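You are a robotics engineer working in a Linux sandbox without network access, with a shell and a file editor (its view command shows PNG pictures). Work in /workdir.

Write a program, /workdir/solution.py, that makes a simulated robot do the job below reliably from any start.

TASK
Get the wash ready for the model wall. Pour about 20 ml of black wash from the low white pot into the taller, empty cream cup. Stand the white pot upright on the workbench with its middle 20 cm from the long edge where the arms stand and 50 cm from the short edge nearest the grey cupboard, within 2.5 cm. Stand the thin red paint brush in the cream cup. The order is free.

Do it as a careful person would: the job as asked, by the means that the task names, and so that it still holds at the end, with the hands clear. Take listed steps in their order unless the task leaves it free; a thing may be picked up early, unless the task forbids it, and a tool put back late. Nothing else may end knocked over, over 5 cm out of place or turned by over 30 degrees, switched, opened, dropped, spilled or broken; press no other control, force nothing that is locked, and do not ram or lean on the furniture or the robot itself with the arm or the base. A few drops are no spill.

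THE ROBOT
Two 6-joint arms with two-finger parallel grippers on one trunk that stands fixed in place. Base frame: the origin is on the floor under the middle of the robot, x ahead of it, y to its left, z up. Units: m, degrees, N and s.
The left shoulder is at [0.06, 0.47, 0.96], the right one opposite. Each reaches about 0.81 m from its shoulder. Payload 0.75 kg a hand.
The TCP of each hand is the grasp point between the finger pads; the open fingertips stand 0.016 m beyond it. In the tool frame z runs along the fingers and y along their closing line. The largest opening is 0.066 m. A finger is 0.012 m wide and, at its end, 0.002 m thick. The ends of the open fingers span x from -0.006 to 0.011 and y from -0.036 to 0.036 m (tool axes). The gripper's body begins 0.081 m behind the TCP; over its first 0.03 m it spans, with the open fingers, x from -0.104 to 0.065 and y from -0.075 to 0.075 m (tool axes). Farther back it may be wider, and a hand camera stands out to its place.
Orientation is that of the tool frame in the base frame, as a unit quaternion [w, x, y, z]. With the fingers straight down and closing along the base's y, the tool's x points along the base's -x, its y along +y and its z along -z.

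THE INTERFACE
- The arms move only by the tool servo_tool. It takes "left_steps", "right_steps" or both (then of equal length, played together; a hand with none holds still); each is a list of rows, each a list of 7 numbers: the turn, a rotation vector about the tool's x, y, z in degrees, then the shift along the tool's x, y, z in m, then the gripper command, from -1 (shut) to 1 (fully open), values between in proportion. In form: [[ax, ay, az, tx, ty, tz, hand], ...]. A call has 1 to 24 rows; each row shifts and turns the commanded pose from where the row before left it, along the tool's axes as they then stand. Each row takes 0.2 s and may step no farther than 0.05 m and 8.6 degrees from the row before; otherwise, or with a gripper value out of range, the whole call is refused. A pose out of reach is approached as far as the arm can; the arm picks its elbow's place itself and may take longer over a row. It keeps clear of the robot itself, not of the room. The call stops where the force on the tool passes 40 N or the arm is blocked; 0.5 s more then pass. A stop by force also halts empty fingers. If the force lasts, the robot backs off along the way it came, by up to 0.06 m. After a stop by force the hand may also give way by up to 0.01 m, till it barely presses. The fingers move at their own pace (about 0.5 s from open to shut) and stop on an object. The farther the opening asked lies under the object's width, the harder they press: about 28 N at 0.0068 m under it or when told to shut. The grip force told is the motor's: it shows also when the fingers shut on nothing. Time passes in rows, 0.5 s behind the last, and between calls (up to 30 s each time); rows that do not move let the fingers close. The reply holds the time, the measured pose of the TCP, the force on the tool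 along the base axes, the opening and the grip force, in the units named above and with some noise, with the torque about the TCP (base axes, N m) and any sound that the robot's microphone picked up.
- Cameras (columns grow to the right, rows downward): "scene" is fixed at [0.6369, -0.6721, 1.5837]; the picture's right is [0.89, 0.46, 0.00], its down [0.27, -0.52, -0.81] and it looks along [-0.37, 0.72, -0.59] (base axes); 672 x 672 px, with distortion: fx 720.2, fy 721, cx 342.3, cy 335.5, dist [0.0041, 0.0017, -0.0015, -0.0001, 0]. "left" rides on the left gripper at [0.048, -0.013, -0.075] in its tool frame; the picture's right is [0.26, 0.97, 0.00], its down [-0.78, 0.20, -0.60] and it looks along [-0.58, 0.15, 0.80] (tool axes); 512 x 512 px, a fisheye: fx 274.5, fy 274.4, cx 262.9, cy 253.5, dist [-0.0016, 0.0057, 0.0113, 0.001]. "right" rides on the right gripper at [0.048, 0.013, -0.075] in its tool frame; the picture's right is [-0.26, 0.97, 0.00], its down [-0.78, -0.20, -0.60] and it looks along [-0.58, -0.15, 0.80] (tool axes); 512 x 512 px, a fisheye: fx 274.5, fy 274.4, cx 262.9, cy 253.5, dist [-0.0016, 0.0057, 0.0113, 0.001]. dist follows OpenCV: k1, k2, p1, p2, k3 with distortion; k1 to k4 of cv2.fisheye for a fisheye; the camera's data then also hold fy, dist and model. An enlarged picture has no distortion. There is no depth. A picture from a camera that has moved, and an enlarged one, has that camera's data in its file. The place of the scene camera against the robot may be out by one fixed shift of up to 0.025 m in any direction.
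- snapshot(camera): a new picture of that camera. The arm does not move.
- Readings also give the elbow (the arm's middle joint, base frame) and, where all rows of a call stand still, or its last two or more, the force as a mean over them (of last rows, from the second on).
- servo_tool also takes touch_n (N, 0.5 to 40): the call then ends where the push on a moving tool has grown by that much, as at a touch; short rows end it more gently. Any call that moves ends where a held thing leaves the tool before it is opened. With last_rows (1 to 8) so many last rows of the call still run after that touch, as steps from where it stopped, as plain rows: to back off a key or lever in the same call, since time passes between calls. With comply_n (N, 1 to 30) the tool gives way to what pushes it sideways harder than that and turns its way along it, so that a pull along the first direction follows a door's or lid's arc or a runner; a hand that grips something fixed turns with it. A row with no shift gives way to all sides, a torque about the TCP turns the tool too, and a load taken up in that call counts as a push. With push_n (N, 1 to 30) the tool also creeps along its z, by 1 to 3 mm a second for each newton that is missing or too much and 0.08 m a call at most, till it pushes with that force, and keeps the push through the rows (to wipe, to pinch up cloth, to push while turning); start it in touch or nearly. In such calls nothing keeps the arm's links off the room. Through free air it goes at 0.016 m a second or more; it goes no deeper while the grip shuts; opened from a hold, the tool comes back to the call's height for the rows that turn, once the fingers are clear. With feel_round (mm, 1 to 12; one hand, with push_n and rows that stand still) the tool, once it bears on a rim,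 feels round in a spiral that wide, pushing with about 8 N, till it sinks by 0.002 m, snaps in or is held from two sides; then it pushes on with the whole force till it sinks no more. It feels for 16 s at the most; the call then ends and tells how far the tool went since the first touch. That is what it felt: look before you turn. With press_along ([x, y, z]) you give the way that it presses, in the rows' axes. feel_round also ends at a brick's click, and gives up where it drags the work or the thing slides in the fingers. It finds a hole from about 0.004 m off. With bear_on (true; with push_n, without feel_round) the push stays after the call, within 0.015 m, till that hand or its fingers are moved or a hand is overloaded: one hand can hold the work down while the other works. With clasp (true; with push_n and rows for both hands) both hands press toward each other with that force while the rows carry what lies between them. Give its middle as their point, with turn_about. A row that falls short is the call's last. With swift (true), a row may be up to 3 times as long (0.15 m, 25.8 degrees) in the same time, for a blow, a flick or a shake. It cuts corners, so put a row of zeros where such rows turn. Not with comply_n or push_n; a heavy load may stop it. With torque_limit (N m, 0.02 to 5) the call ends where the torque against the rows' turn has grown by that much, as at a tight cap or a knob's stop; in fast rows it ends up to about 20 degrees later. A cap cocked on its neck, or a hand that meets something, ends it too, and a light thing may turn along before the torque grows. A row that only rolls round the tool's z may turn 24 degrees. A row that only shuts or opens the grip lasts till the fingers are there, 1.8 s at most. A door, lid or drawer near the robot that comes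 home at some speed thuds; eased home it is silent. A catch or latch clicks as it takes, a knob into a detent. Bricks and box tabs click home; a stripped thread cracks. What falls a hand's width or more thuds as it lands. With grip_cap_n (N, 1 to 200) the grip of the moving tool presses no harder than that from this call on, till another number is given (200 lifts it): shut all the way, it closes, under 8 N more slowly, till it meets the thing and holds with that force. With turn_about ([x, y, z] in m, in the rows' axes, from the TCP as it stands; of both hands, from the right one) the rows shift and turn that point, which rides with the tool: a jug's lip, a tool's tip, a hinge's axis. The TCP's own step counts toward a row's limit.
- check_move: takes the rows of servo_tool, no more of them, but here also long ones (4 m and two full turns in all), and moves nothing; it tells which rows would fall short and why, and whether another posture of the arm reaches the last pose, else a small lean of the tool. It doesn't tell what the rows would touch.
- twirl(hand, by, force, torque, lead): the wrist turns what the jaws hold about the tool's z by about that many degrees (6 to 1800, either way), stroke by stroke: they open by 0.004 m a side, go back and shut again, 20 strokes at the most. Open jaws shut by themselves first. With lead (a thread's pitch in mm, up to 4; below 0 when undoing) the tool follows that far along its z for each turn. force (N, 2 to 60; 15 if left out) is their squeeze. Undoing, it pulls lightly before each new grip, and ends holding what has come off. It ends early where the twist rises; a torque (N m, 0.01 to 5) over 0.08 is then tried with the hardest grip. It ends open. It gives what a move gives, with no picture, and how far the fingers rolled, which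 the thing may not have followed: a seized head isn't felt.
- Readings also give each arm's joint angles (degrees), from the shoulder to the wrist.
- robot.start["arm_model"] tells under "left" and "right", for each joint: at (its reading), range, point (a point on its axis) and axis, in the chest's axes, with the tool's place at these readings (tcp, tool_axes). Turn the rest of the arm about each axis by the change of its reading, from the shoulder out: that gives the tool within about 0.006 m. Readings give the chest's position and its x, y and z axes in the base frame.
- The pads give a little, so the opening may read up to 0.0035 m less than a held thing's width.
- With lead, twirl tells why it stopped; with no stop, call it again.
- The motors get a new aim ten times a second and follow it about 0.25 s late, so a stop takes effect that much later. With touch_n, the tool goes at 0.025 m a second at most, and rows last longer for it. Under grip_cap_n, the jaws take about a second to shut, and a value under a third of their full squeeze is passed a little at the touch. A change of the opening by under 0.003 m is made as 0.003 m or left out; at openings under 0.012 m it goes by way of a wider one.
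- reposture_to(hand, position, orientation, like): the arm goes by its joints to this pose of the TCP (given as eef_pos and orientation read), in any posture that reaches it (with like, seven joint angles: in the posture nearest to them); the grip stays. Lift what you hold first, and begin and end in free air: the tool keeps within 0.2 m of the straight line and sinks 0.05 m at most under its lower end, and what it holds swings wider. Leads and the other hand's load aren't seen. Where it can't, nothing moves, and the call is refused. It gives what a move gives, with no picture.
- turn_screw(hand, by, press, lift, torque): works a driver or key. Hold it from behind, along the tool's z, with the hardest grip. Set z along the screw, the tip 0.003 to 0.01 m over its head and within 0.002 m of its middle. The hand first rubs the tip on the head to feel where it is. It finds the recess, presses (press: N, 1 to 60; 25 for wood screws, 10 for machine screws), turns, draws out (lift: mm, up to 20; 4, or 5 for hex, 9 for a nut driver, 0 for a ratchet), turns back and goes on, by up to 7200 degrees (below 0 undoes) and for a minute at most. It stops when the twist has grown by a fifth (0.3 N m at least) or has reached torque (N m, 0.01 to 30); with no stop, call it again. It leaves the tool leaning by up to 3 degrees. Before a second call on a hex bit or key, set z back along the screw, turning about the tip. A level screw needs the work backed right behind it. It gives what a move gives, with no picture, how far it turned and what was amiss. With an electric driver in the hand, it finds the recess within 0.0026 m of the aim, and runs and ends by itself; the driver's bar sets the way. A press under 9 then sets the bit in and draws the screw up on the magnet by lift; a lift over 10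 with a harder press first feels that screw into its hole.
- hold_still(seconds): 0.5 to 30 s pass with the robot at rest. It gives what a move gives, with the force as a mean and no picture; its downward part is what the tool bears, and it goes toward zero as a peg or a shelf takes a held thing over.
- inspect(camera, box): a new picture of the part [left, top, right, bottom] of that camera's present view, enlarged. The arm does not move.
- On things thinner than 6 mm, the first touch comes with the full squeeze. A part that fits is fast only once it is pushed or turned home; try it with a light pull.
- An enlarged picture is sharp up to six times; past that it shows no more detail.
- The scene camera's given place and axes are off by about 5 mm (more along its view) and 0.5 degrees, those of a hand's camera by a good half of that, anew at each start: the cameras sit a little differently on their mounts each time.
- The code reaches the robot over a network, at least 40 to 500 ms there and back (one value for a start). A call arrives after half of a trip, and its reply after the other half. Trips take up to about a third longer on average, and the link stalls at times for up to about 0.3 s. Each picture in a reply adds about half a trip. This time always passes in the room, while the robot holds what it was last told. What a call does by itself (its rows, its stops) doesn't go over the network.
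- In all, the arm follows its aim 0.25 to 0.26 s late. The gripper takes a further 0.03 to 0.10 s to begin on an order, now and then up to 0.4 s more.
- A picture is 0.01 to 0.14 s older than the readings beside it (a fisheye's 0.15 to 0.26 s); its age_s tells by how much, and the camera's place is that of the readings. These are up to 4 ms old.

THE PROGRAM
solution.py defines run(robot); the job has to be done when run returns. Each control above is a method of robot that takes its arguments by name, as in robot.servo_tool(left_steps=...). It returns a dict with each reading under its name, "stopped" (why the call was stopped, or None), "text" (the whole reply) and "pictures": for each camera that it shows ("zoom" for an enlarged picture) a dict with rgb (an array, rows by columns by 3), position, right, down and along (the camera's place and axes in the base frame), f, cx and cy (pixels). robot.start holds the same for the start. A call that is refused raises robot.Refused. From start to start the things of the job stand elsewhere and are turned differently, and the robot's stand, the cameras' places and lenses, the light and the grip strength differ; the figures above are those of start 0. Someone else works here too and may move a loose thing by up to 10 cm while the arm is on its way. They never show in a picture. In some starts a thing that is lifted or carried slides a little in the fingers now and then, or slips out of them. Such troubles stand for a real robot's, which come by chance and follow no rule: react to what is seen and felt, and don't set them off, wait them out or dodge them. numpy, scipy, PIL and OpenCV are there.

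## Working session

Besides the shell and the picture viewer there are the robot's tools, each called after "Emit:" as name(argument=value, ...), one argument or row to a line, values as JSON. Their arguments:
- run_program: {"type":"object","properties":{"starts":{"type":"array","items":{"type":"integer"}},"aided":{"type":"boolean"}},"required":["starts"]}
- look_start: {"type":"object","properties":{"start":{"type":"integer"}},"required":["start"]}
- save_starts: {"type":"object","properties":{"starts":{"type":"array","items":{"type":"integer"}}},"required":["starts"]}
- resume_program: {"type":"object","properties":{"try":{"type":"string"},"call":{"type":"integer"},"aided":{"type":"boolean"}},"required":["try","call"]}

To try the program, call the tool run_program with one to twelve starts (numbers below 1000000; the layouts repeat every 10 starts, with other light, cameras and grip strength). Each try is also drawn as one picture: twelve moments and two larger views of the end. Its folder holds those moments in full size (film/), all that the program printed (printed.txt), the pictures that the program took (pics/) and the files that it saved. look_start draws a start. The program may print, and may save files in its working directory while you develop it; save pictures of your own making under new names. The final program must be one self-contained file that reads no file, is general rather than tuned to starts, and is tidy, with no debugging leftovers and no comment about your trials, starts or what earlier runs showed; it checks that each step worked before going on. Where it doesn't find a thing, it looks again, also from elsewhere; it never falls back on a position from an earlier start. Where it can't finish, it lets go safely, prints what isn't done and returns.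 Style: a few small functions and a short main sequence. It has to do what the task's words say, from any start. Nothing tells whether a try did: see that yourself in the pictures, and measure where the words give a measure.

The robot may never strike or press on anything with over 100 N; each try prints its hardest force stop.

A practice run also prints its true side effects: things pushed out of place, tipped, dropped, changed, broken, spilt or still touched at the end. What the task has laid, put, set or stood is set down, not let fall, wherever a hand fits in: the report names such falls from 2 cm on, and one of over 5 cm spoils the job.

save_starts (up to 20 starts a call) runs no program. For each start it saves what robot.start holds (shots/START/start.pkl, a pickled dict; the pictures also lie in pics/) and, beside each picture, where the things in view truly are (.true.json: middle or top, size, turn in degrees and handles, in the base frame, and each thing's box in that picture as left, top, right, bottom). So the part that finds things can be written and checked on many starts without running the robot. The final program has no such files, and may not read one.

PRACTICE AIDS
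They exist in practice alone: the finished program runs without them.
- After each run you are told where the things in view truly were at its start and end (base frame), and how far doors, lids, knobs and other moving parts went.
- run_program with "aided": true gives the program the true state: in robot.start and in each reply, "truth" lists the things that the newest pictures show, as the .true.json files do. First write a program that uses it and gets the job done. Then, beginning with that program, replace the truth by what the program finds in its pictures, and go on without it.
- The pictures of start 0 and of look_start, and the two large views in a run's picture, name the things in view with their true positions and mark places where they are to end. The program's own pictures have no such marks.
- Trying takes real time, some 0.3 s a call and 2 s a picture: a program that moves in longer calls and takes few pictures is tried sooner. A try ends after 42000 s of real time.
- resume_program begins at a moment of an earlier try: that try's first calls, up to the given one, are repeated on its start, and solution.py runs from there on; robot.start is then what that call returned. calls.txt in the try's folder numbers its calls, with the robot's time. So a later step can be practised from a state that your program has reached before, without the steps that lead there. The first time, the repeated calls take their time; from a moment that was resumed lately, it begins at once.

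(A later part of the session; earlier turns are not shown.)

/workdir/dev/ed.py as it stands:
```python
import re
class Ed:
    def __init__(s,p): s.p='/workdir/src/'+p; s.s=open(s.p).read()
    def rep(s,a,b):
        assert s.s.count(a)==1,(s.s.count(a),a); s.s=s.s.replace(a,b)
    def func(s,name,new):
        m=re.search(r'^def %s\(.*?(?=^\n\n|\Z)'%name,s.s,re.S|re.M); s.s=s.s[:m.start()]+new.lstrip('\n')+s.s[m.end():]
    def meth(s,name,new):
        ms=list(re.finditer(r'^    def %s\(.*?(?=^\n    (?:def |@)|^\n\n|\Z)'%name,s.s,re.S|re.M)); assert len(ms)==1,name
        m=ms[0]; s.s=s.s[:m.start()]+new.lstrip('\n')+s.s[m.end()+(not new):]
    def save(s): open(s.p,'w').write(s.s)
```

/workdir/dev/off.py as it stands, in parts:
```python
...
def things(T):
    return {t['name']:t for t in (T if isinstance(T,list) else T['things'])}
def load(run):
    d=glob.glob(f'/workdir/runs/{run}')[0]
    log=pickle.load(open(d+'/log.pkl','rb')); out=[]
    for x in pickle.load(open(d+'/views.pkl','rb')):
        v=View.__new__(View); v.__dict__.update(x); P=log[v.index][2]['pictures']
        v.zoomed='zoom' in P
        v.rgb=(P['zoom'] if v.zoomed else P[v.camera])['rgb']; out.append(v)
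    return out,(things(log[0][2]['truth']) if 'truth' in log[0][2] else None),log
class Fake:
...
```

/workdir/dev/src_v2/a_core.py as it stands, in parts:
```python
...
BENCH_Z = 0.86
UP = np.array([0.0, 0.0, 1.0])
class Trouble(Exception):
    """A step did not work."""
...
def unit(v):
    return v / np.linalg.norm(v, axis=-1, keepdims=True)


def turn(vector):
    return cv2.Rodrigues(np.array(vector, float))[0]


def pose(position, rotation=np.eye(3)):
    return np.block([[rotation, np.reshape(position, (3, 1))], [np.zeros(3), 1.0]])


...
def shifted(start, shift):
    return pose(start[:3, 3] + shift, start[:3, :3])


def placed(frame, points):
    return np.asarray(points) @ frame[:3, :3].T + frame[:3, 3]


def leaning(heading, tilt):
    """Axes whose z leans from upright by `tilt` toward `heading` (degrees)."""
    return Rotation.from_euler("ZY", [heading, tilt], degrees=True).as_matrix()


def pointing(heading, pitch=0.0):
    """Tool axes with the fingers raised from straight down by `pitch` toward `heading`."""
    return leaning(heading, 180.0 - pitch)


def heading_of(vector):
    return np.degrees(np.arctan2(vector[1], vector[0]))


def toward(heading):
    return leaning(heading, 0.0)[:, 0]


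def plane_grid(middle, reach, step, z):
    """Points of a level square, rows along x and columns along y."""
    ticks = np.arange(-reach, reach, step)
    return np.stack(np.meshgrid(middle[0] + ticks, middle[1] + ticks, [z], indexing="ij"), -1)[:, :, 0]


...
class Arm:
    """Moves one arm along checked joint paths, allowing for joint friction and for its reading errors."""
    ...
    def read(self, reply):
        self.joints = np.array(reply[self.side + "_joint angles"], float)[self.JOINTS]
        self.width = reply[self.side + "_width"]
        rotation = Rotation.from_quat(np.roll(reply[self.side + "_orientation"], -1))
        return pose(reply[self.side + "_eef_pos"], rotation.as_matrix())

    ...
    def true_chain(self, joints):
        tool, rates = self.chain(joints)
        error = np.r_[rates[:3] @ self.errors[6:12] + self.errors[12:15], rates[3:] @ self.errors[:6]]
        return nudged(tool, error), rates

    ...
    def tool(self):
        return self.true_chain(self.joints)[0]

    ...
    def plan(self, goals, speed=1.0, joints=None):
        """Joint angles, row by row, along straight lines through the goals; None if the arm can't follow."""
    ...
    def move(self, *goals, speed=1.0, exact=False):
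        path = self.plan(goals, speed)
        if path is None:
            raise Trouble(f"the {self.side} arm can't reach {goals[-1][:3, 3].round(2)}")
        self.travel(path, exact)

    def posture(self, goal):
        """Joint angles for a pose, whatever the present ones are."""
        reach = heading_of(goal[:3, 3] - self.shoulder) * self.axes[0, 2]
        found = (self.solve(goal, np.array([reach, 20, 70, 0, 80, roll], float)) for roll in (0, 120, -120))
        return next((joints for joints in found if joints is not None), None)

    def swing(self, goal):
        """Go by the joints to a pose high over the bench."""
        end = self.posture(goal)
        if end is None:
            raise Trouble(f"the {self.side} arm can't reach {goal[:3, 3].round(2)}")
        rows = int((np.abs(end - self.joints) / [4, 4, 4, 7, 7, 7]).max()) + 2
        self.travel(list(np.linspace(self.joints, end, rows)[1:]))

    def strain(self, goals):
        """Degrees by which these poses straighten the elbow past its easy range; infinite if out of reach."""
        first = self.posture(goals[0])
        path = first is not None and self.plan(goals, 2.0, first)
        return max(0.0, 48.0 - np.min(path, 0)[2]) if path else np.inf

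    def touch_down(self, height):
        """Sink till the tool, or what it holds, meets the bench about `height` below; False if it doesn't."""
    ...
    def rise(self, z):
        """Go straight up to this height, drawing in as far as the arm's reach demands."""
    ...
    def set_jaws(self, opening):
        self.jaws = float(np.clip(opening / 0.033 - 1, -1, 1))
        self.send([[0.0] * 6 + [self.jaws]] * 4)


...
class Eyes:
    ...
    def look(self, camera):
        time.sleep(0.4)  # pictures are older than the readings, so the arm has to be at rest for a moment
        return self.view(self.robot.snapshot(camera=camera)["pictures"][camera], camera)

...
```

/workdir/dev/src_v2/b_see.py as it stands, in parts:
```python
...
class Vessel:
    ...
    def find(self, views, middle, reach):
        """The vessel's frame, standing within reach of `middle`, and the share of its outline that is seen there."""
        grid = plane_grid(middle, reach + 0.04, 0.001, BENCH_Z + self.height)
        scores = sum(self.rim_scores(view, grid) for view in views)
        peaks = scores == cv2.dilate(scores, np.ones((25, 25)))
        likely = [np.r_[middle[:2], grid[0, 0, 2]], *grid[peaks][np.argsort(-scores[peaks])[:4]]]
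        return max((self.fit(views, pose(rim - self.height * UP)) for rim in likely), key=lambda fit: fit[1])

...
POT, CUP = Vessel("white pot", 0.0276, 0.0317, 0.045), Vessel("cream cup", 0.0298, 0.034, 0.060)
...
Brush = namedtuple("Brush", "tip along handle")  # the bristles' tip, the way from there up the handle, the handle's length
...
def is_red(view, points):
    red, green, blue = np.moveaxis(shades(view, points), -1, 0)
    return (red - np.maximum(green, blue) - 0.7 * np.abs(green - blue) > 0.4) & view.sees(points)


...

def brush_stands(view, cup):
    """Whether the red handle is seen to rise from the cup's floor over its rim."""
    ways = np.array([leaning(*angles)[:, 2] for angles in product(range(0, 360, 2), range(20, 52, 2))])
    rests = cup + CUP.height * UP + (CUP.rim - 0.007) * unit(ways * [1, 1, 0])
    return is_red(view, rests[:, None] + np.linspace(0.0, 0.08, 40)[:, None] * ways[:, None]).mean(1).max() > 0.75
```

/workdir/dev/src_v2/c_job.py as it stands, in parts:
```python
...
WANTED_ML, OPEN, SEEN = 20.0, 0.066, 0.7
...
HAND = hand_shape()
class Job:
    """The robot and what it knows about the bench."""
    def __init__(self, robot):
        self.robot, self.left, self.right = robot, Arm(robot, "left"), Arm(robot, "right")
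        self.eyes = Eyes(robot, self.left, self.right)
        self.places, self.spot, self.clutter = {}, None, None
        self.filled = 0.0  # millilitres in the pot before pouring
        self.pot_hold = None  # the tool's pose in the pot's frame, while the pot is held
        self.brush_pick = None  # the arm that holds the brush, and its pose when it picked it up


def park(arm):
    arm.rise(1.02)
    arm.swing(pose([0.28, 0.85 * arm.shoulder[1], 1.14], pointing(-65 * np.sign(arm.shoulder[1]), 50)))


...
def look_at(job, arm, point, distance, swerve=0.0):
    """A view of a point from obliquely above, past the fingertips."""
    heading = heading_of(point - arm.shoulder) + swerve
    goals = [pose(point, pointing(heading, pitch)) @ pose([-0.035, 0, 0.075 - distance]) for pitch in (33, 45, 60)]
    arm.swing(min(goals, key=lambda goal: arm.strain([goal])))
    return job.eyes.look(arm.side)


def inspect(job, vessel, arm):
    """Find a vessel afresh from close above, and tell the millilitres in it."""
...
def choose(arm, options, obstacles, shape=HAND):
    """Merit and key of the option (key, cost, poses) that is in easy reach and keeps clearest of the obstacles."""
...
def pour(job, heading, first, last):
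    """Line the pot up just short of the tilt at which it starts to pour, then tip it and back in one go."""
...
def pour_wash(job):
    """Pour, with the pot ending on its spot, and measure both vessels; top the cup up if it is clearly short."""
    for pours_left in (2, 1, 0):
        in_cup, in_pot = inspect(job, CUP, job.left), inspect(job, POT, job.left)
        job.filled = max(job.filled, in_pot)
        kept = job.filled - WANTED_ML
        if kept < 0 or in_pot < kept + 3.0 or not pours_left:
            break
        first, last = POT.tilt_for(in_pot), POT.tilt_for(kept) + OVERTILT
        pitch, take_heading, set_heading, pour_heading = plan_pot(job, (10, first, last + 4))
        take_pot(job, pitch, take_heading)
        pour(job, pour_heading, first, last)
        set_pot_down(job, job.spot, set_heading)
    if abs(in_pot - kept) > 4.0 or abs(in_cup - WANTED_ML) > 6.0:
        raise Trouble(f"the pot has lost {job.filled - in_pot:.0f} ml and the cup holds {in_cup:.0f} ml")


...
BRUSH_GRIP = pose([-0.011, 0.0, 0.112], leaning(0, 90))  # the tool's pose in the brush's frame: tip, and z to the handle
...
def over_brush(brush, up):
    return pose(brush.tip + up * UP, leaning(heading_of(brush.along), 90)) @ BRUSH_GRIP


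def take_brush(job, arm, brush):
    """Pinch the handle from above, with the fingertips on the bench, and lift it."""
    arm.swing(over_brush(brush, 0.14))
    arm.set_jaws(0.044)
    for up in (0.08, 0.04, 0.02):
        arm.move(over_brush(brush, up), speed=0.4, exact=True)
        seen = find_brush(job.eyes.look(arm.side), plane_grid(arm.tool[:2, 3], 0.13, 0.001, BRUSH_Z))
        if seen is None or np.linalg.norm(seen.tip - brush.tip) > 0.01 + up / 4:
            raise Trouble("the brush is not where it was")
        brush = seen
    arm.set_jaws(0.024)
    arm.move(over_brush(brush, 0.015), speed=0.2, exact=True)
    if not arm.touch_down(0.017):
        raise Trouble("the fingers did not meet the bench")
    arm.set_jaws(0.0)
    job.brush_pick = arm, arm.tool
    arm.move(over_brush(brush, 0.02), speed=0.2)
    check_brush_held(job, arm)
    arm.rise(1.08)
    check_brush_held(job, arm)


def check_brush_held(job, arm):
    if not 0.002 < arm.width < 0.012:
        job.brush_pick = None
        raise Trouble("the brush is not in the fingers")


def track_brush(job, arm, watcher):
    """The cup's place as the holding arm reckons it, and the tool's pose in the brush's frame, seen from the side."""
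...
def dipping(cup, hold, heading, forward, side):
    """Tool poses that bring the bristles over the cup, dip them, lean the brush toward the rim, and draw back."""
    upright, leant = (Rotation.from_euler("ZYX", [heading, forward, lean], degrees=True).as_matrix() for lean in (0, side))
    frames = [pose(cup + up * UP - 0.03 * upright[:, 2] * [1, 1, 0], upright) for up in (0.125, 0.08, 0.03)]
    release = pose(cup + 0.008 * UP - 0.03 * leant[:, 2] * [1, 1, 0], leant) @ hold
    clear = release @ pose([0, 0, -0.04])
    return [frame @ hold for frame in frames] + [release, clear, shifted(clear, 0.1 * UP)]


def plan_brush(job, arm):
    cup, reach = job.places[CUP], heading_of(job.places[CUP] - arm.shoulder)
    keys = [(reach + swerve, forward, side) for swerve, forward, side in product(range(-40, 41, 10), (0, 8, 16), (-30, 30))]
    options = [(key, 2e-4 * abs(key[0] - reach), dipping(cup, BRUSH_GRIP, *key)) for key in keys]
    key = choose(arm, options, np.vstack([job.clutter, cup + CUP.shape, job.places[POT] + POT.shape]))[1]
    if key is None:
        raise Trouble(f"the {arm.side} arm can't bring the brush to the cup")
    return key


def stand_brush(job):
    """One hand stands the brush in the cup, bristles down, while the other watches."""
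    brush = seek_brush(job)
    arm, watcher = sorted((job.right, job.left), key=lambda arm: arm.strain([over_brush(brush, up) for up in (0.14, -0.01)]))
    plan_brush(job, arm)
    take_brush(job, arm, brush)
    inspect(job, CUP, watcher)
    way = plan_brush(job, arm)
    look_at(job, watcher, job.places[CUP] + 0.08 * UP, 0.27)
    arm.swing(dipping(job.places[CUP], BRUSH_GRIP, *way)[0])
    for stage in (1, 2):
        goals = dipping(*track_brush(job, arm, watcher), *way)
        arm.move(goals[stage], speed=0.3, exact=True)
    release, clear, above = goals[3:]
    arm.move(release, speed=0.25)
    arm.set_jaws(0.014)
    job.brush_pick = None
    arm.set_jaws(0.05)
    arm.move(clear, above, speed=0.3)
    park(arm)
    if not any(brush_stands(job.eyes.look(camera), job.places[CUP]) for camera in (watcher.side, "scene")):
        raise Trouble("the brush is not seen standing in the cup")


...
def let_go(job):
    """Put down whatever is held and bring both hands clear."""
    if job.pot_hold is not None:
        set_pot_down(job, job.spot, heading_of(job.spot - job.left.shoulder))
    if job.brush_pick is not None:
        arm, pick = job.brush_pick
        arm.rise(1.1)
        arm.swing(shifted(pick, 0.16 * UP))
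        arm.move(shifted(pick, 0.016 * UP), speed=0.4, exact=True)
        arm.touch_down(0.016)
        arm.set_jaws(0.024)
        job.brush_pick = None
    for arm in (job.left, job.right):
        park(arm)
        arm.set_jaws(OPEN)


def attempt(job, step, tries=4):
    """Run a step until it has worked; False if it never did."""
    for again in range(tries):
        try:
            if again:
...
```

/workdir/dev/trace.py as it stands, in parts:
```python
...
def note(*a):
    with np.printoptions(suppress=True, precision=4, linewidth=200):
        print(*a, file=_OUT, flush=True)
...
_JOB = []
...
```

```bash
cd /workdir && python3 - <<'E'
exec(open('/workdir/dev/ed.py').read())
e=Ed('b_see.py')
e.func('brush_stands','''
def brush_stands(views, cup):
    """Whether all the views show the red handle rising from the cup's floor over its rim."""
    ways = np.array([leaning(*angles)[:, 2] for angles in product(range(0, 360, 2), range(20, 52, 2))])
    rests = cup + CUP.height * UP + (CUP.rim - 0.007) * unit(ways * [1, 1, 0])
    lines = rests[:, None] + np.linspace(0.0, 0.08, 40)[:, None] * ways[:, None]
    return np.min([is_red(view, lines).mean(1) for view in views], 0).max() > 0.6
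''')
e.save()
e=Ed('c_job.py')
e.rep("        self.filled = 0.0  # millilitres in the pot before pouring\n","        self.filled = None  # millilitres in the pot when it was first tipped\n")
e.rep('''        job.filled = max(job.filled, in_pot)
        kept = job.filled - WANTED_ML
''','''        filled = job.filled or in_pot
        kept = filled - WANTED_ML
''')
e.rep('''        pour(job, pour_heading, first, last)
''','''        job.filled = filled
        pour(job, pour_heading, first, last)
''')
e.rep("{job.filled - in_pot:.0f}","{filled - in_pot:.0f}")
e.func('check_brush_held','''
def holds_brush(arm):
    return 0.002 < arm.width < 0.012


def check_brush_held(arm):
    if not holds_brush(arm):
        raise Trouble("the brush is not in the fingers")
''')
e.s=e.s.replace("check_brush_held(job, arm)","check_brush_held(arm)")
e.rep("def stand_brush(job):","def dip_brush(job):")
e.rep('''    if not any(brush_stands(job.eyes.look(camera), job.places[CUP]) for camera in (watcher.side, "scene")):
        raise Trouble("the brush is not seen standing in the cup")
''','''

def brush_in_cup(job):
    views = [look_at(job, job.left, job.places[CUP] + 0.08 * UP, 0.27, swerve) for swerve in (-25, 25)]
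    park(job.left)
    return brush_stands(views, CUP.find(views, job.places[CUP], 0.11)[0][:3, 3])


def stand_brush(job):
    if not brush_in_cup(job):
        dip_brush(job)
        if not brush_in_cup(job):
            raise Trouble("the brush is not seen standing in the cup")
''')
e.rep('''    if job.brush_pick is not None:
        arm, pick = job.brush_pick
        arm.rise(1.1)
        arm.swing(shifted(pick, 0.16 * UP))
        arm.move(shifted(pick, 0.016 * UP), speed=0.4, exact=True)
        arm.touch_down(0.016)
        arm.set_jaws(0.024)
        job.brush_pick = None
    for arm in (job.left, job.right):
        park(arm)
''','''    for arm in (job.left, job.right):
        if holds_brush(arm):
            arm.rise(1.1)
            arm.swing(shifted(job.brush_pick, 0.16 * UP))
            arm.move(shifted(job.brush_pick, 0.016 * UP), speed=0.4, exact=True)
            arm.touch_down(0.016)
            arm.set_jaws(0.024)
        park(arm)
''')
e.rep("    job.brush_pick = arm, arm.tool\n","")
e.rep('''        raise Trouble("the fingers did not meet the bench")
''','''        raise Trouble("the fingers did not meet the bench")
    job.brush_pick = arm.tool
''')
e.rep("    job.brush_pick = None\n    arm.set_jaws(0.05)","    arm.set_jaws(0.05)")
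e.rep("# the arm that holds the brush, and its pose when it picked it up","# the tool's pose when it picked the brush up")
e.save()
E
cat > dev/faults.py <<'E'


# ---- fault injection for testing the recovery paths (development only)
def _mode(robot):
    T = robot.start["truth"]; T = T if isinstance(T, list) else T["things"]
    c = next(t["centre"] for t in T if t["name"] == "mixing cup")
    C = np.array([[.386,.222],[.411,.202],[.448,.172],[.342,.175],[.391,.174],[.352,.097],[.411,.177],[.384,.125],[.412,.217],[.399,.13]])
    return int(np.linalg.norm(C - c[:2], axis=1).argmin())
FAULTS = {0: "cupmove", 1: "potmove", 2: "leftbrush", 3: "potdrop", 4: "drop4", 5: "droptop", 6: "dropmid", 7: "dropcup", 8: "dropmid2", 9: "dropin"}
_F = {"done": False}
def _slip(arm, w):
    _F["done"] = True; note("FAULT", _F["mode"], arm.tool[:3, 3]); print("FAULT", _F["mode"], end="; ")
    arm.set_jaws(w); arm.set_jaws(0.0)
_follow0 = Arm.follow
def _follow1(self, path, **o):
    m = _F["mode"]
    if not _F["done"] and self.jaws < -0.99:
        P = np.array([self.true_chain(q)[0][:3, 3] for q in path]); cup = _JOB[0].places[CUP]; d = np.linalg.norm((P - cup)[:, :2], axis=1)
        hit = None
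        if m == "potdrop" and self.width > .05: hit = P[:, 2] > .912
        if holds_brush(self):
            hit = {"drop4": P[:, 2] > .925, "droptop": P[:, 2] > 1.0, "dropmid": d < .25, "dropmid2": d < .15, "dropcup": (d < .03) & (P[:, 2] < 1.06), "dropin": (d < .03) & (P[:, 2] < 1.02)}.get(m)
        if hit is not None and hit.any():
            _follow0(self, path[:hit.argmax() + 1], **o); _slip(self, .066 if m == "potdrop" else .02)
            return False
    return _follow0(self, path, **o)
Arm.follow = _follow1
_plan_pot0 = plan_pot
def plan_pot(job, tilts):
    m = _F["mode"]
    if not _F["done"] and m in ("potmove", "cupmove"):
        _F["done"] = True; print("FAULT", m, end="; ")
        v = POT if m == "potmove" else CUP
        job.places[v] = job.places[v] + ([0.05, -0.02, 0] if m == "potmove" else [0.02, -0.05, 0])
    return _plan_pot0(job, tilts)
_strain0 = Arm.strain
def _strain1(self, goals):
    return 1e3 if _F["mode"] == "leftbrush" and self.side == "right" and len(goals) == 2 else _strain0(self, goals)
Arm.strain = _strain1
_run0 = run
def run(robot):
    _F["mode"] = FAULTS[_mode(robot)]
    if _F["mode"] not in ("cupmove", "potmove", "potdrop"):
        globals()["pour_wash"] = globals()["stand_pot"] = lambda job: None
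    _run0(robot)
E
dev/build.sh dev/faults.py; python3 - <<'E'
exec(open('/workdir/dev/off.py').read())
V,T,log=load('023_start52'); job=Job(Fake(log))
for y in (-.13,-.08,-.03,.02,.1):
  for h in (-90,-45,0,45,90,135,180,-135):
    b=Brush(np.array([.359,y,.867])-.09*toward(h),toward(h),.12)
    print([ '%.0f'%a.strain([over_brush(b, up) for up in (0.14, -0.01)]) for a in (job.right,job.left)],end='')
  print()
E
```

```text
1123 solution.py
['0', 'inf']['0', 'inf']['0', 'inf']['0', 'inf']['0', 'inf']['0', 'inf']['0', 'inf']['inf', 'inf']
['0', 'inf']['0', 'inf']['0', 'inf']['0', 'inf']['0', 'inf']['0', 'inf']['0', 'inf']['inf', 'inf']
['0', 'inf']['9', 'inf']['25', 'inf']['inf', 'inf']['inf', 'inf']['15', 'inf']['3', 'inf']['0', 'inf']
['inf', 'inf']['inf', 'inf']['inf', 'inf']['inf', '15']['inf', '5']['inf', '3']['inf', '9']['inf', '25']
['inf', '0']['inf', '0']['inf', '0']['inf', '0']['inf', '0']['inf', 'inf']['inf', '0']['inf', '0']
```

```bash
cd /workdir && python3 - <<'E'
exec(open('/workdir/dev/ed.py').read())
e=Ed('c_job.py')
e.func('over_brush','''
def over_brush(brush, up, twist):
    """The tool's pose above the lying brush, turned by `twist` from a plumb grip square to the handle."""
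    axes = turn(twist) @ pointing(heading_of(brush.along))
    return pose(brush.tip + BRUSH_GRIP[2, 3] * brush.along + BRUSH_GRIP[0, 3] * axes[:, 2] + up * UP, axes)


def plan_pick(job, brush):
    """The arm for the brush, and the least twist that brings it within easy reach."""
    def cost(arm, twist):
        goals = [over_brush(brush, 0.14, twist - 0.07 * UP), over_brush(brush, -0.01, twist + 0.07 * UP)]
        return arm.strain(goals) + np.degrees(np.linalg.norm(twist))

    options = [(arm, np.radians(lean * toward(heading_of(brush.tip - arm.shoulder) - 90) + skew * UP))
               for arm, lean, skew in product((job.right, job.left), (0, 12, 24), (0, -13, 13))]
    return min(options, key=lambda option: cost(*option))
''')
e.rep("def take_brush(job, arm, brush):","def take_brush(job, arm, brush, twist):")
e.rep("arm.swing(over_brush(brush, 0.14))","arm.swing(over_brush(brush, 0.14, twist))")
e.rep("arm.move(over_brush(brush, up), speed","arm.move(over_brush(brush, up, twist), speed")
e.rep("over_brush(brush, 0.015)","over_brush(brush, 0.015, twist)")
e.rep("over_brush(brush, 0.02), speed","over_brush(brush, 0.02, twist), speed")
e.func('plan_brush','''
def plan_dip(job, arm, hold):
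    """Heading and leans with which the brush can be dipped into the cup."""
    cup, reach = job.places[CUP], heading_of(job.places[CUP] - arm.shoulder)
    options = [(way, 2e-4 * (abs(way[0] - reach) + abs(way[1] - 8)), dipping(cup, hold, *way))
               for way in product(reach + np.arange(-40, 41, 10), range(-16, 25, 8), (-30, 30))]
    way = choose(arm, options, np.vstack([job.clutter, cup + CUP.shape, job.places[POT] + POT.shape]))[1]
    if way is None:
        raise Trouble(f"the {arm.side} arm can't bring the brush to the cup")
    return way
''')
e.rep('''    arm, watcher = sorted((job.right, job.left), key=lambda arm: arm.strain([over_brush(brush, up) for up in (0.14, -0.01)]))
    plan_brush(job, arm)
    take_brush(job, arm, brush)
    inspect(job, CUP, watcher)
    way = plan_brush(job, arm)
    look_at(job, watcher, job.places[CUP] + 0.08 * UP, 0.27)
    arm.swing(dipping(job.places[CUP], BRUSH_GRIP, *way)[0])
    for stage in (1, 2):
        goals = dipping(*track_brush(job, arm, watcher), *way)
        arm.move(goals[stage], speed=0.3, exact=True)
    release, clear, above = goals[3:]
''','''    arm, twist = plan_pick(job, brush)
    watcher = job.left if arm is job.right else job.right
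    take_brush(job, arm, brush, twist)
    inspect(job, CUP, watcher)
    cup, hold = job.places[CUP], BRUSH_GRIP
    look_at(job, watcher, cup + 0.08 * UP, 0.27)
    for _ in range(2):  # first for the grip as it was meant, then as it is seen
        way = plan_dip(job, arm, hold)
        arm.swing(dipping(cup, hold, *way)[0])
        cup, hold = track_brush(job, arm, watcher)
    arm.move(dipping(cup, hold, *way)[1], speed=0.3, exact=True)
    dipped, release, clear, above = dipping(*track_brush(job, arm, watcher), *way)[2:]
    arm.move(dipped, speed=0.3, exact=True)
''')
e.save()
s=open('dev/faults.py').read()
a=s.index("_strain0 ="); b=s.index("_run0 =")
s=s[:a]+'''_pp0 = plan_pick
def plan_pick(job, brush):
    r = _pp0(job, brush)
    if _F["mode"] == "twist": r = job.right, np.radians(24 * toward(heading_of(brush.tip - job.right.shoulder) - 90) + 13 * UP)
    note("PICK", r[0].side, np.degrees(r[1])); return r
'''+s[b:]
open('dev/faults.py','w').write(s.replace('"leftbrush"','"twist"'))
E
cat > dev/t32.py <<'E'
exec(open('dev/t30.py').read().split("for s in map")[0])
for s in map(int,sys.argv[1:]):
    V,T,log=load(f'023_start{s}'); job=Job(Fake(log))
    for n,k,r in log[:50]: T.update(things(r['truth']))
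    job.clutter=np.load(f'runs/023_start{s}/clutter.npy'); job.spot=np.array(T['workbench']['top'])+[-.2,.34,0]
    for vessel,n in ((POT,'wash pot'), (CUP,'mixing cup')):
        job.places[vessel] = np.r_[T[n]['centre'][:2],BENCH_Z]
        job.clutter = job.clutter[np.linalg.norm((job.clutter - job.places[vessel])[:, :2], axis=1) > vessel.rim + 0.014]
    job.places[POT]=job.spot; print(s,end=' ')
    for d in (0,-24,-12,12,24):
        hold=BRUSH_GRIP@pose([0,0,0],leaning(0,d))
        try:
            b=plan_dip(job,job.right,hold); D=dipping(job.places[CUP],hold,*b); print(d,np.round(b).astype(int),clear(T,D)[0],'%.0f'%job.right.strain(D),job.right.posture(D[0])[3:].round().astype(int),end=' | ')
        except Trouble: print(d,'none',end=' | ')
    print()
    if s==52:
      for y in (-.13,-.03,.02):
        for h in (-90,-45,0,45,90,135,180,-135):
          b=Brush(np.array([.38,y,.867])-.09*toward(h),toward(h),.12); a,t=plan_pick(job,b)
          print(a.side[0],np.degrees(t).round().astype(int),'%.0f'%a.strain([over_brush(b, up,t) for up in (0.14, -0.01)]),end='; ')
        print()
E
export OMP_NUM_THREADS=1 && (python3 dev/t32.py 50 51 52 53 54 > /tmp/a.txt 2>&1 & python3 dev/t32.py 55 56 57 58 59 > /tmp/b.txt 2>&1; wait; cat /tmp/a.txt /tmp/b.txt | sed 's/  */ /g')
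```

```text
50 0 [ 55 0 -30] 27 0 [-108 14 109] | -24 [55 16 30] -1 13 [-126 16 125] | -12 [75 8 30] 1 6 [ 119 15 -119] | 12 [ 55 -8 -30] 28 0 [-95 14 96] | 24 [75 -8 30] 16 8 [ 34 24 -35] | 
51 0 [ 52 0 -30] 13 0 [-114 15 115] | -24 [42 8 30] -1 9 [-130 34 128] | -12 [ 52 8 -30] 6 1 [-125 17 125] | 12 [ 82 0 -30] 25 16 [ 55 33 -56] | 24 [72 -8 30] 0 3 [ 37 23 -38] | 
52 0 [ 49 0 -30] 9 0 [-120 16 121] | -24 [39 8 30] -1 3 [-133 36 131] | -12 [ 49 8 -30] 4 0 [-130 18 131] | 12 [ 49 -8 -30] 10 0 [-107 15 109] | 24 [ 49 -8 -30] 27 0 [-40 21 42] | 
r [0 0 0] 0; r [0 0 0] 0; r [0 0 0] 0; r [0 0 0] 0; r [0 0 0] 0; r [0 0 0] 0; r [0 0 0] 0; r [ 0 0 -13] 0; 
r [0 0 0] 7; r [11 -5 0] 0; r [11 -6 0] 0; r [10 -7 0] 3; r [ 9 -8 0] 1; r [ 8 -9 0] 0; r [0 0 0] 11; r [ 10 -7 -13] 0; 
r [11 -6 0] 4; l [-10 -7 0] 9; l [-11 -5 0] 3; l [-11 -5 0] 0; l [-10 -6 0] 0; l [-10 -7 13] 0; l [-9 -8 0] 0; l [-9 -8 0] 0; 
53 0 [76 8 30] 20 0 [ 97 14 -99] | -24 [ 76 24 -30] 11 0 [ 130 18 -132] | -12 [76 8 30] 1 0 [ 145 25 -147] | 12 [ 56 8 -30] 29 0 [-34 23 37] | 24 [76 0 30] 28 0 [ 28 28 -31] | 
54 0 [73 8 30] 20 0 [ 82 14 -84] | -24 [ 43 8 -30] -1 0 [-139 41 139] | -12 [ 53 8 -30] 4 0 [-141 22 142] | 12 [ 53 0 -30] 29 0 [-64 15 67] | 24 [73 0 30] 28 2 [ 24 31 -27] | 
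55 0 [73 8 30] 10 0 [ 125 17 -128] | -24 [ 43 8 -30] -1 0 [-145 53 149] | -12 [ 53 8 -30] 8 0 [-152 33 155] | 12 [ 53 0 -30] 29 0 [-108 15 111] | 24 [ 53 8 -30] 28 0 [-21 33 26] | 
56 0 [42 8 30] 20 2 [-74 28 76] | -24 [42 8 30] -1 0 [-137 39 136] | -12 [72 16 30] 16 0 [ 90 13 -91] | 12 [72 0 30] 23 0 [ 57 16 -59] | 24 [72 0 30] 28 9 [ 22 35 -24] | 
57 0 [ 51 8 -30] 22 0 [-111 15 114] | -24 [ 41 8 -30] -1 0 [-143 48 145] | -12 [ 51 8 -30] 4 0 [-149 28 151] | 12 [ 61 16 -30] 28 0 [ 0 30 0] | 24 [61 8 30] 20 0 [ 0 36 0] | 
58 0 [ 53 -8 -30] 13 0 [-142 23 142] | -24 [ 73 16 -30] -1 20 [ 115 14 -114] | -12 [ 53 0 -30] 2 2 [-146 24 145] | 12 [ 53 -8 -30] 28 0 [-88 14 89] | 24 [ 53 -16 -30] 26 1 [-75 15 77] | 
59 0 [ 51 8 -30] 29 0 [-106 14 108] | -24 [ 41 8 -30] 2 0 [-143 47 144] | -12 [ 51 8 -30] 19 0 [-148 27 150] | 12 [ 51 8 -30] 29 0 [-38 21 41] | 24 [61 8 30] 28 0 [ 0 38 0] | 
```

```bash
cd /workdir && python3 - <<'E'
exec(open('/workdir/dev/ed.py').read())
e=Ed('c_job.py')
e.rep('''    way = choose(arm, options, np.vstack([job.clutter, cup + CUP.shape, job.places[POT] + POT.shape]))[1]
''','''    bench = plane_grid(cup, 0.3, 0.008, BENCH_Z + 0.005).reshape(-1, 3)
    way = choose(arm, options, np.vstack([bench, job.clutter, cup + CUP.shape, job.places[POT] + POT.shape]))[1]
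''')
e.save()
E
sed -i 's/    if s==52:/    if 0:/' dev/t32.py
export OMP_NUM_THREADS=1 && (python3 dev/t32.py 50 51 52 53 54 > /tmp/a.txt 2>&1 & python3 dev/t32.py 55 56 57 58 59 > /tmp/b.txt 2>&1; wait; cat /tmp/a.txt /tmp/b.txt | sed 's/  */ /g'); grep -h "< track_brush" runs/023_start5*/notes.txt runs/021_start40/notes.txt | cut -c1-140
```

```text
50 0 [ 55 0 -30] 27 0 [-108 14 109] | -24 [55 16 30] -1 13 [-126 16 125] | -12 [75 8 30] 1 6 [ 119 15 -119] | 12 [75 0 30] 23 11 [ 39 21 -40] | 24 [75 -8 30] 16 8 [ 34 24 -35] | 
51 0 [ 52 0 -30] 13 0 [-114 15 115] | -24 [42 8 30] -1 9 [-130 34 128] | -12 [ 52 8 -30] 6 1 [-125 17 125] | 12 [72 -8 30] 7 0 [ 101 14 -103] | 24 [72 -8 30] 0 3 [ 37 23 -38] | 
52 0 [ 79 8 -30] 15 13 [ 66 29 -67] | -24 [ 39 8 -30] -1 3 [-133 36 131] | -12 [ 49 8 -30] 4 0 [-130 18 131] | 12 [ 49 -8 -30] 10 0 [-107 15 109] | 24 [ 49 -8 -30] 27 0 [-40 21 42] | 
53 0 [ 86 16 -30] 28 0 [ 57 31 -61] | -24 [ 76 24 -30] 11 0 [ 130 18 -132] | -12 [86 24 30] 24 0 [ 67 28 -70] | 12 [ 56 8 -30] 29 0 [-34 23 37] | 24 [76 0 30] 28 0 [ 28 28 -31] | 
54 0 [73 8 30] 20 0 [ 82 14 -84] | -24 [53 24 30] 10 0 [-119 15 120] | -12 [73 16 30] 16 0 [ 102 14 -103] | 12 [73 8 30] 29 2 [ 29 27 -31] | 24 [73 0 30] 28 2 [ 24 31 -27] | 
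55 0 [83 16 30] 26 0 [ 76 27 -83] | -24 [ 83 24 -30] 11 0 [ 124 34 -129] | -12 [ 53 24 -30] 24 0 [-99 14 102] | 12 [83 8 30] 27 0 [ 65 29 -72] | 24 [ 53 8 -30] 28 0 [-21 33 26] | 
56 0 [82 8 30] 20 2 [ 74 28 -76] | -24 [52 24 30] 10 2 [-108 14 108] | -12 [72 16 30] 16 0 [ 90 13 -91] | 12 [72 0 30] 23 0 [ 57 16 -59] | 24 [72 0 30] 28 9 [ 22 35 -24] | 
57 0 [ 41 16 -30] 28 0 [-66 28 71] | -24 [81 24 30] 9 0 [ 116 30 -120] | -12 [81 24 30] 23 0 [ 77 27 -82] | 12 [ 61 16 -30] 28 0 [ 0 30 0] | 24 [61 8 30] 20 0 [ 0 36 0] | 
58 0 [ 53 0 -30] 28 4 [-101 14 101] | -24 [53 16 30] -1 20 [-115 14 114] | -12 [73 0 30] -1 2 [ 146 24 -146] | 12 [ 53 -8 -30] 28 0 [-88 14 89] | 24 [73 -8 30] 27 13 [ 31 27 -32] | 
59 0 [ 81 16 -30] 28 0 [ 62 29 -67] | -24 [81 24 30] 10 0 [ 113 29 -116] | -12 [41 24 30] 24 0 [-73 27 77] | 12 [ 51 8 -30] 29 0 [-38 21 41] | 24 [61 8 30] 28 0 [ 0 38 0] | 
< track_brush 0.5s (array([0.3731, 0.2326, 0.8603]), array([ 0.0025,  0.    ,  0.0015, -0.    , -0.0186, -0.    ]))
< track_brush 0.5s (array([0.3707, 0.234 , 0.8601]), array([ 0.0022,  0.    ,  0.0024, -0.    , -0.0144,  0.    ]))
< track_brush 0.4s (array([0.4154, 0.2006, 0.8589]), array([-0.0021,  0.    ,  0.0017,  0.    , -0.0189, -0.    ]))
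< track_brush 0.4s (array([0.4174, 0.1992, 0.8594]), array([-0.0023,  0.    , -0.0017,  0.    , -0.0207,  0.    ]))
< track_brush 0.5s (array([0.4415, 0.1807, 0.8592]), array([-0.0037,  0.    , -0.0074,  0.    , -0.0074, -0.    ]))
< track_brush 0.4s (array([0.4433, 0.1788, 0.8595]), array([-0.004 ,  0.    , -0.0085, -0.    , -0.0118, -0.    ]))
< track_brush 0.5s (array([0.3398, 0.1771, 0.8597]), array([ 0.001 ,  0.    ,  0.0015, -0.    , -0.0172, -0.    ]))
< track_brush 0.5s (array([0.3424, 0.1766, 0.8596]), array([ 0.0003,  0.    ,  0.0019,  0.    , -0.018 , -0.    ]))
< track_brush 0.5s (array([0.3887, 0.1757, 0.8605]), array([ 0.0001, -0.    ,  0.0015,  0.    ,  0.1726, -0.    ]))
< track_brush 0.5s (array([0.3914, 0.1751, 0.8606]), array([ 0.0007,  0.    ,  0.0016, -0.    ,  0.1658, -0.    ]))
< track_brush 0.4s (array([0.3563, 0.0971, 0.8598]), array([-0.0043,  0.    , -0.0047, -0.    , -0.0145, -0.    ]))
< track_brush 0.4s (array([0.3566, 0.097 , 0.8596]), array([-0.0047,  0.    , -0.0049, -0.    , -0.0194, -0.    ]))
< track_brush 0.4s (array([0.4155, 0.1705, 0.8598]), array([-0.0015, -0.    , -0.0017,  0.    , -0.0169, -0.    ]))
< track_brush 0.4s (array([0.4172, 0.1693, 0.8589]), array([-0.0011, -0.    , -0.0026, -0.    , -0.0212, -0.    ]))
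< track_brush 0.5s (array([0.3832, 0.1303, 0.8594]), array([ 0.0003,  0.    ,  0.0012, -0.    , -0.027 , -0.    ]))
< track_brush 0.5s (array([0.3817, 0.1315, 0.8592]), array([ 0.0005, -0.    , -0.001 , -0.    , -0.0323,  0.    ]))
< track_brush 0.5s (array([0.4025, 0.2226, 0.8604]), array([ 0.0013,  0.    , -0.0025,  0.    ,  0.0176,  0.    ]))
< track_brush 0.4s (array([0.4025, 0.2227, 0.8601]), array([ 0.0011,  0.    , -0.0028,  0.    ,  0.0161,  0.    ]))
< track_brush 0.4s (array([0.4092, 0.1209, 0.8619]), array([ 0.0018,  0.    ,  0.0007, -0.    , -0.0227,  0.    ]))
< track_brush 0.4s (array([0.4089, 0.1206, 0.8612]), array([ 0.003 , -0.    ,  0.0028, -0.    , -0.0256,  0.    ]))
< track_brush 0.0s [ 0.001   0.     -0.0097 -0.      0.2981 -0.    ]
< track_brush 0.0s [ 0.0038 -0.     -0.011  -0.      0.2921 -0.    ]
```

```bash
cd /workdir && sed -i 's/plane_grid(cup, 0.3, 0.008, BENCH_Z + 0.005)/plane_grid(cup, 0.3, 0.008, BENCH_Z)/' src/c_job.py && sed -i 's/for d in (0,-24,-12,12,24)/for d in (0,-1.3,-8,10,17)/' dev/t32.py
export OMP_NUM_THREADS=1 && (python3 dev/t32.py 50 51 52 53 54 > /tmp/a.txt 2>&1 & python3 dev/t32.py 55 56 57 58 59 > /tmp/b.txt 2>&1; wait; cat /tmp/a.txt /tmp/b.txt | sed 's/  */ /g')
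```

```text
50 0 [ 55 0 -30] 27 0 [-108 14 109] | -1.3 [75 0 30] 4 0 [ 116 15 -116] | -8 [ 55 8 -30] 25 8 [-95 14 95] | 10 [ 55 -8 -30] 29 0 [-108 15 109] | 17 [75 -8 30] 15 0 [ 62 16 -64] | 
51 0 [ 52 0 -30] 13 0 [-114 15 115] | -1.3 [ 52 0 -30] 10 0 [-121 16 122] | -8 [ 52 8 -30] 12 3 [-104 14 104] | 10 [ 52 -8 -30] 18 0 [-113 15 114] | 17 [72 -8 30] 3 0 [ 68 15 -70] | 
52 0 [ 79 8 -30] 15 13 [ 66 29 -67] | -1.3 [ 79 8 -30] 13 11 [ 70 28 -71] | -8 [ 49 8 -30] 11 0 [-112 15 112] | 10 [ 49 0 -30] 22 0 [-58 16 59] | 17 [ 49 0 -30] 29 7 [-32 25 33] | 
53 0 [76 8 30] 20 0 [ 97 14 -99] | -1.3 [76 8 30] 18 0 [ 105 14 -107] | -8 [76 16 30] 21 0 [ 90 13 -92] | 10 [46 8 30] 29 0 [-55 32 59] | 17 [ 56 8 -30] 28 0 [-24 31 26] | 
54 0 [73 8 30] 20 0 [ 82 14 -84] | -1.3 [ 53 8 -30] 23 0 [-91 14 93] | -8 [ 83 16 -30] 23 1 [ 75 27 -78] | 10 [ 53 8 -30] 29 0 [-34 24 36] | 17 [ 43 0 -30] 29 1 [-55 32 59] | 
55 0 [73 8 30] 10 0 [ 125 17 -128] | -1.3 [ 53 8 -30] 27 0 [-130 19 133] | -8 [ 53 16 -30] 25 0 [-123 17 126] | 10 [ 43 8 -30] 29 0 [-72 28 79] | 17 [73 8 30] 16 0 [ 35 22 -39] | 
56 0 [82 8 30] 20 2 [ 74 28 -76] | -1.3 [82 8 30] 18 1 [ 79 27 -81] | -8 [ 52 8 -30] 19 0 [-122 16 123] | 10 [72 0 30] 20 0 [ 69 15 -70] | 17 [72 0 30] 28 0 [ 37 22 -39] | 
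57 0 [ 51 8 -30] 22 0 [-111 15 114] | -1.3 [ 51 8 -30] 20 0 [-118 16 121] | -8 [ 51 16 -30] 23 0 [-107 14 110] | 10 [81 8 30] 21 0 [ 62 30 -68] | 17 [ 51 8 -30] 28 0 [-28 27 31] | 
58 0 [ 53 0 -30] 28 4 [-101 14 101] | -1.3 [ 53 0 -30] 28 4 [-109 15 109] | -8 [73 0 30] -1 2 [ 137 20 -137] | 10 [ 53 -8 -30] 29 0 [-102 14 102] | 17 [73 -8 30] 17 4 [ 57 17 -58] | 
59 0 [71 8 30] 20 0 [ 106 14 -108] | -1.3 [ 51 8 -30] 28 0 [-113 15 116] | -8 [71 16 30] 21 0 [ 101 14 -103] | 10 [81 8 30] 29 0 [ 59 30 -64] | 17 [ 51 8 -30] 28 0 [-26 29 29] | 
```

```bash
cd /workdir && python3 - <<'E'
exec(open('/workdir/dev/ed.py').read())
e=Ed('c_job.py')
e.func('plan_dip','''
def plan_dip(job, arm):
    """Heading and leans with which the brush can be dipped into the cup."""
    cup, reach = job.places[CUP], heading_of(job.places[CUP] - arm.shoulder)
    options = [(way, 2e-4 * abs(way[0] - reach), dipping(cup, BRUSH_GRIP, *way))
               for way in product(reach + np.arange(-40, 41, 5), range(0, 17, 4), (-30, 30))]
    bench = plane_grid(cup, 0.3, 0.008, BENCH_Z).reshape(-1, 3)
    way = choose(arm, options, np.vstack([bench, job.clutter, cup + CUP.shape, job.places[POT] + POT.shape]))[1]
    if way is None:
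        raise Trouble(f"the {arm.side} arm can't bring the brush to the cup")
    return way
''')
e.rep('''    cup, hold = job.places[CUP], BRUSH_GRIP
    look_at(job, watcher, cup + 0.08 * UP, 0.27)
    for _ in range(2):  # first for the grip as it was meant, then as it is seen
        way = plan_dip(job, arm, hold)
        arm.swing(dipping(cup, hold, *way)[0])
        cup, hold = track_brush(job, arm, watcher)
    arm.move(dipping(cup, hold, *way)[1], speed=0.3, exact=True)
    dipped, release, clear, above = dipping(*track_brush(job, arm, watcher), *way)[2:]
    arm.move(dipped, speed=0.3, exact=True)
''','''    way = plan_dip(job, arm)
    look_at(job, watcher, job.places[CUP] + 0.08 * UP, 0.27)
    arm.swing(dipping(job.places[CUP], BRUSH_GRIP, *way)[0])
    for stage in (1, 2):
        goals = dipping(*track_brush(job, arm, watcher), *way)
        arm.move(goals[stage], speed=0.3, exact=True)
    release, clear, above = goals[3:]
''')
e.rep('''    upright, leant = (''','''    forward += max(0.0, np.degrees(np.arcsin(hold[2, 2])))  # a slanting hold must not bring the wrist any lower
    upright, leant = (''')
e.save()
e=Ed('a_core.py')
e.meth('strain','''
    def strain(self, goals):
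        """How far these poses straighten the elbow or the wrist past their easy range; infinite if out of reach."""
        first = self.posture(goals[0])
        path = first is not None and self.plan(goals, 2.0, first)
        return np.maximum([48, 15] - np.min(path, 0)[[2, 4]], 0) @ [1, 3] if path else np.inf
''')
e.save()
E
sed -i 's/plan_dip(job,job.right,hold)/plan_dip(job,job.right) if d==0 else b/; s/for d in (0,-1.3,-8,10,17)/for d in (0,-15,15,30)/; s/job.right.posture(D\[0\])\[3:\].round().astype(int),//' dev/t32.py
export OMP_NUM_THREADS=1 && (python3 dev/t32.py 50 51 52 53 54 > /tmp/a.txt 2>&1 & python3 dev/t32.py 55 56 57 58 59 > /tmp/b.txt 2>&1; wait; cat /tmp/a.txt /tmp/b.txt | sed 's/  */ /g')
```

```text
50 0 [ 55 0 -30] 27 2 | -15 [ 55 0 -30] 23 inf | 15 [ 55 0 -30] 29 18 | 30 [ 55 0 -30] 27 inf | 
51 0 [ 52 0 -30] 13 0 | -15 [ 52 0 -30] 12 15 | 15 [ 52 0 -30] 29 14 | 30 [ 52 0 -30] 27 inf | 
52 0 [ 44 4 -30] 16 0 | -15 [ 44 4 -30] 17 14 | 15 [ 44 4 -30] 29 21 | 30 [ 44 4 -30] 27 inf | 
53 0 [81 12 30] 26 0 | -15 [81 12 30] 22 inf | 15 [81 12 30] 28 8 | 30 [81 12 30] 26 inf | 
54 0 [48 12 30] 26 0 | -15 [48 12 30] 22 10 | 15 [48 12 30] 28 inf | 30 [48 12 30] 26 inf | 
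55 0 [73 8 30] 10 0 | -15 [73 8 30] 20 0 | 15 [73 8 30] 12 inf | 30 [73 8 30] 27 0 | 
56 0 [77 8 30] 20 0 | -15 [77 8 30] 22 13 | 15 [77 8 30] 29 22 | 30 [77 8 30] 27 inf | 
57 0 [ 51 8 -30] 22 0 | -15 [ 51 8 -30] 23 7 | 15 [ 51 8 -30] 29 5 | 30 [ 51 8 -30] 27 7 | 
58 0 [ 53 0 -30] 28 7 | -15 [ 53 0 -30] 18 inf | 15 [ 53 0 -30] 29 25 | 30 [ 53 0 -30] 27 inf | 
59 0 [ 46 12 -30] 29 0 | -15 [ 46 12 -30] 22 2 | 15 [ 46 12 -30] 28 0 | 30 [ 46 12 -30] 26 inf | 
```

```bash
cd /workdir && python3 - <<'E'
exec(open('/workdir/dev/ed.py').read())
e=Ed('c_job.py')
e.func('plan_dip','''
def plan_dip(job, arm, cup, hold, *start):
    """Heading and leans with which the brush can be dipped into the cup, from the pose `start` if one is given."""
    reach = heading_of(cup - arm.shoulder)
    options = [(way, 2e-4 * abs(way[0] - reach) + 5e-4 * abs(way[1] - 6), [*start, *dipping(cup, hold, *way)])
               for way in product(reach + np.arange(-40, 41, 5), range(-20, 25, 4), (-30, 30))]
    bench = plane_grid(cup, 0.3, 0.008, BENCH_Z).reshape(-1, 3)
    way = choose(arm, options, np.vstack([bench, job.clutter, cup + CUP.shape, job.places[POT] + POT.shape]))[1]
    if way is None:
        raise Trouble(f"the {arm.side} arm can't bring the brush to the cup")
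    return way
''')
e.rep('''    way = plan_dip(job, arm)
    look_at(job, watcher, job.places[CUP] + 0.08 * UP, 0.27)
    arm.swing(dipping(job.places[CUP], BRUSH_GRIP, *way)[0])
    for stage in (1, 2):
        goals = dipping(*track_brush(job, arm, watcher), *way)
        arm.move(goals[stage], speed=0.3, exact=True)
    release, clear, above = goals[3:]
''','''    cup, hold = job.places[CUP], BRUSH_GRIP
    look_at(job, watcher, cup + 0.08 * UP, 0.27)
    arm.swing(dipping(cup, hold, *plan_dip(job, arm, cup, hold))[0])
    cup, hold = track_brush(job, arm, watcher)
    way = plan_dip(job, arm, cup, hold, arm.tool)
    arm.move(*dipping(cup, hold, *way)[:2], speed=0.3, exact=True)
    dipped, release, clear, above = dipping(*track_brush(job, arm, watcher), *way)[2:]
    arm.move(dipped, speed=0.3, exact=True)
''')
e.rep('''    forward += max(0.0, np.degrees(np.arcsin(hold[2, 2])))  # a slanting hold must not bring the wrist any lower
''','')
e.rep("clear = release @ pose([0, 0, -0.04])","clear = release @ pose([0, 0, -0.055])")
e.save()
E
cat > dev/t32.py <<'E'
exec(open('dev/t30.py').read().split("for s in map")[0])
for s in map(int,sys.argv[1:]):
    V,T,log=load(f'023_start{s}'); job=Job(Fake(log))
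    for n,k,r in log[:50]: T.update(things(r['truth']))
    job.clutter=np.load(f'runs/023_start{s}/clutter.npy'); job.spot=np.array(T['workbench']['top'])+[-.2,.34,0]
    for vessel,n in ((POT,'wash pot'), (CUP,'mixing cup')):
        job.places[vessel] = np.r_[T[n]['centre'][:2],BENCH_Z]
        job.clutter = job.clutter[np.linalg.norm((job.clutter - job.places[vessel])[:, :2], axis=1) > vessel.rim + 0.014]
    job.places[POT]=job.spot; cup=job.places[CUP]; t=time.time()
    b0=plan_dip(job,job.right,cup,BRUSH_GRIP); S=dipping(cup,BRUSH_GRIP,*b0)[0]; print(s,'%.0fs'%(time.time()-t),np.round(b0).astype(int),end=' ')
    for d in (-1,-12,15,30,45):
        hold=BRUSH_GRIP@pose([0,0,0],leaning(0,d))
        try:
            b=plan_dip(job,job.right,cup,hold,S); D=dipping(cup,hold,*b); print(d,np.round(b).astype(int),clear(T,D)[0],'%.0f'%job.right.strain(D),end=' | ')
        except Trouble: print(d,'none',end=' | ')
    print()
E
export OMP_NUM_THREADS=1 && (python3 dev/t32.py 50 51 52 53 54 > /tmp/a.txt 2>&1 & python3 dev/t32.py 55 56 57 58 59 > /tmp/b.txt 2>&1; wait; cat /tmp/a.txt /tmp/b.txt | sed 's/  */ /g')
```

```text
50 11s [ 55 0 -30] -1 [ 55 0 -30] 25 0 | -12 [ 55 8 -30] 19 6 | 15 [ 55 -12 -30] 28 1 | 30 none | 45 none | 
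51 10s [77 4 30] -1 [77 8 30] 9 12 | -12 [ 77 12 -30] 12 10 | 15 [77 -4 30] -3 6 | 30 [ 77 -12 30] 6 16 | 45 [ 72 -16 30] 22 27 | 
52 5s [ 44 4 -30] -1 [ 44 8 -30] 21 6 | -12 [ 49 12 -30] 12 4 | 15 [ 44 -4 -30] 22 1 | 30 [ 49 -12 -30] 26 4 | 45 [ 54 -20 -30] 22 6 | 
53 3s [81 8 30] -1 [81 8 30] 19 0 | -12 [76 16 30] 16 0 | 15 [86 4 30] 29 0 | 30 [81 -8 30] 27 0 | 45 [ 81 -20 30] 22 0 | 
54 3s [78 8 30] -1 [78 8 30] 18 0 | -12 [78 20 30] 22 0 | 15 [73 4 30] 29 4 | 30 [73 -8 30] 24 2 | 45 [ 68 -16 30] 23 0 | 
55 3s [ 53 8 -30] -1 [ 53 8 -30] 27 0 | -12 [ 53 20 -30] 24 0 | 15 [ 43 0 -30] 29 0 | 30 [ 43 -12 -30] 26 0 | 45 none | 
56 2s [77 8 30] -1 [77 8 30] 18 0 | -12 [77 16 30] 16 1 | 15 [77 0 30] 21 0 | 30 [72 -8 30] 18 0 | 45 [ 67 -16 30] 20 1 | 
57 2s [ 51 8 -30] -1 [ 51 8 -30] 21 0 | -12 [ 51 16 -30] 17 0 | 15 [ 41 0 -30] 29 0 | 30 [ 41 -12 -30] 26 0 | 45 [ 31 -20 -30] 22 23 | 
58 11s [ 53 0 -30] -1 [ 53 0 -30] 28 6 | -12 [ 53 8 -30] 19 13 | 15 [ 53 -12 -30] 28 2 | 30 [ 48 -20 -30] 25 15 | 45 none | 
59 3s [ 46 8 -30] -1 [ 51 8 -30] 28 0 | -12 [ 51 16 -30] 24 0 | 15 [ 41 4 -30] 29 0 | 30 [ 46 -8 -30] 27 0 | 45 [ 46 -20 -30] 22 0 | 
```

```bash
cd /workdir && cat > dev/t33.py <<'E'
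exec(open('dev/t32.py').read().split("    b0=")[0])
tree=cKDTree(np.vstack([plane_grid(cup, 0.3, 0.008, BENCH_Z).reshape(-1, 3), job.clutter]))
for d,w in ((0,(77,4,30)),(0,(52,0,-30)),(0,(47,4,-30)),(15,(77,-4,30)),(15,(77,-4,-30)),(15,(52,-12,-30))):
    hold=BRUSH_GRIP@pose([0,0,0],leaning(0,d)); D=dipping(cup,hold,*w)
    P=np.vstack([placed(g,HAND) for g in D]); r,i=tree.query(P)
    print(d,w,clear(T,D),'%.0f'%job.right.strain(D),'room %.0f'%(r.min()*1000),tree.data[i[r.argmin()]].round(3),HAND[r.argmin()%len(HAND)].round(3), 'zmin',P[:,2].min().round(3))
print(T['model wall'])
E
python3 dev/t33.py 51
```

```text
0 (77, 4, 30) (7, 'model wall') 5 room 20 [0.463 0.094 0.86 ] [ 0.064 -0.072 -0.081] zmin 0.88
0 (52, 0, -30) (13, 'craft mat') 0 room 14 [0.247 0.11  0.86 ] [ 0.064  0.072 -0.105] zmin 0.874
0 (47, 4, -30) (22, 'craft mat') 6 room 12 [0.258 0.19  0.915] [ 0.016  0.072 -0.105] zmin 0.88
15 (77, -4, 30) (-3, 'model wall') 5 room 14 [ 0.43  -0.004  0.91 ] [ 0.064 -0.036 -0.105] zmin 0.886
15 (77, -4, -30) (22, 'craft mat') inf room 26 [0.303 0.118 0.86 ] [ 0.064  0.072 -0.081] zmin 0.886
15 (52, -12, -30) (21, 'craft mat') 0 room 7 [0.254 0.186 0.915] [ 0.016  0.072 -0.093] zmin 0.871
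{'name': 'model wall', 'centre': [0.456, -0.05, 0.895], 'size': [0.122, 0.037, 0.064], 'yaw': 137.0, 'tilt': 0, 'foot_top_z': [0.863, 0.927]}
```

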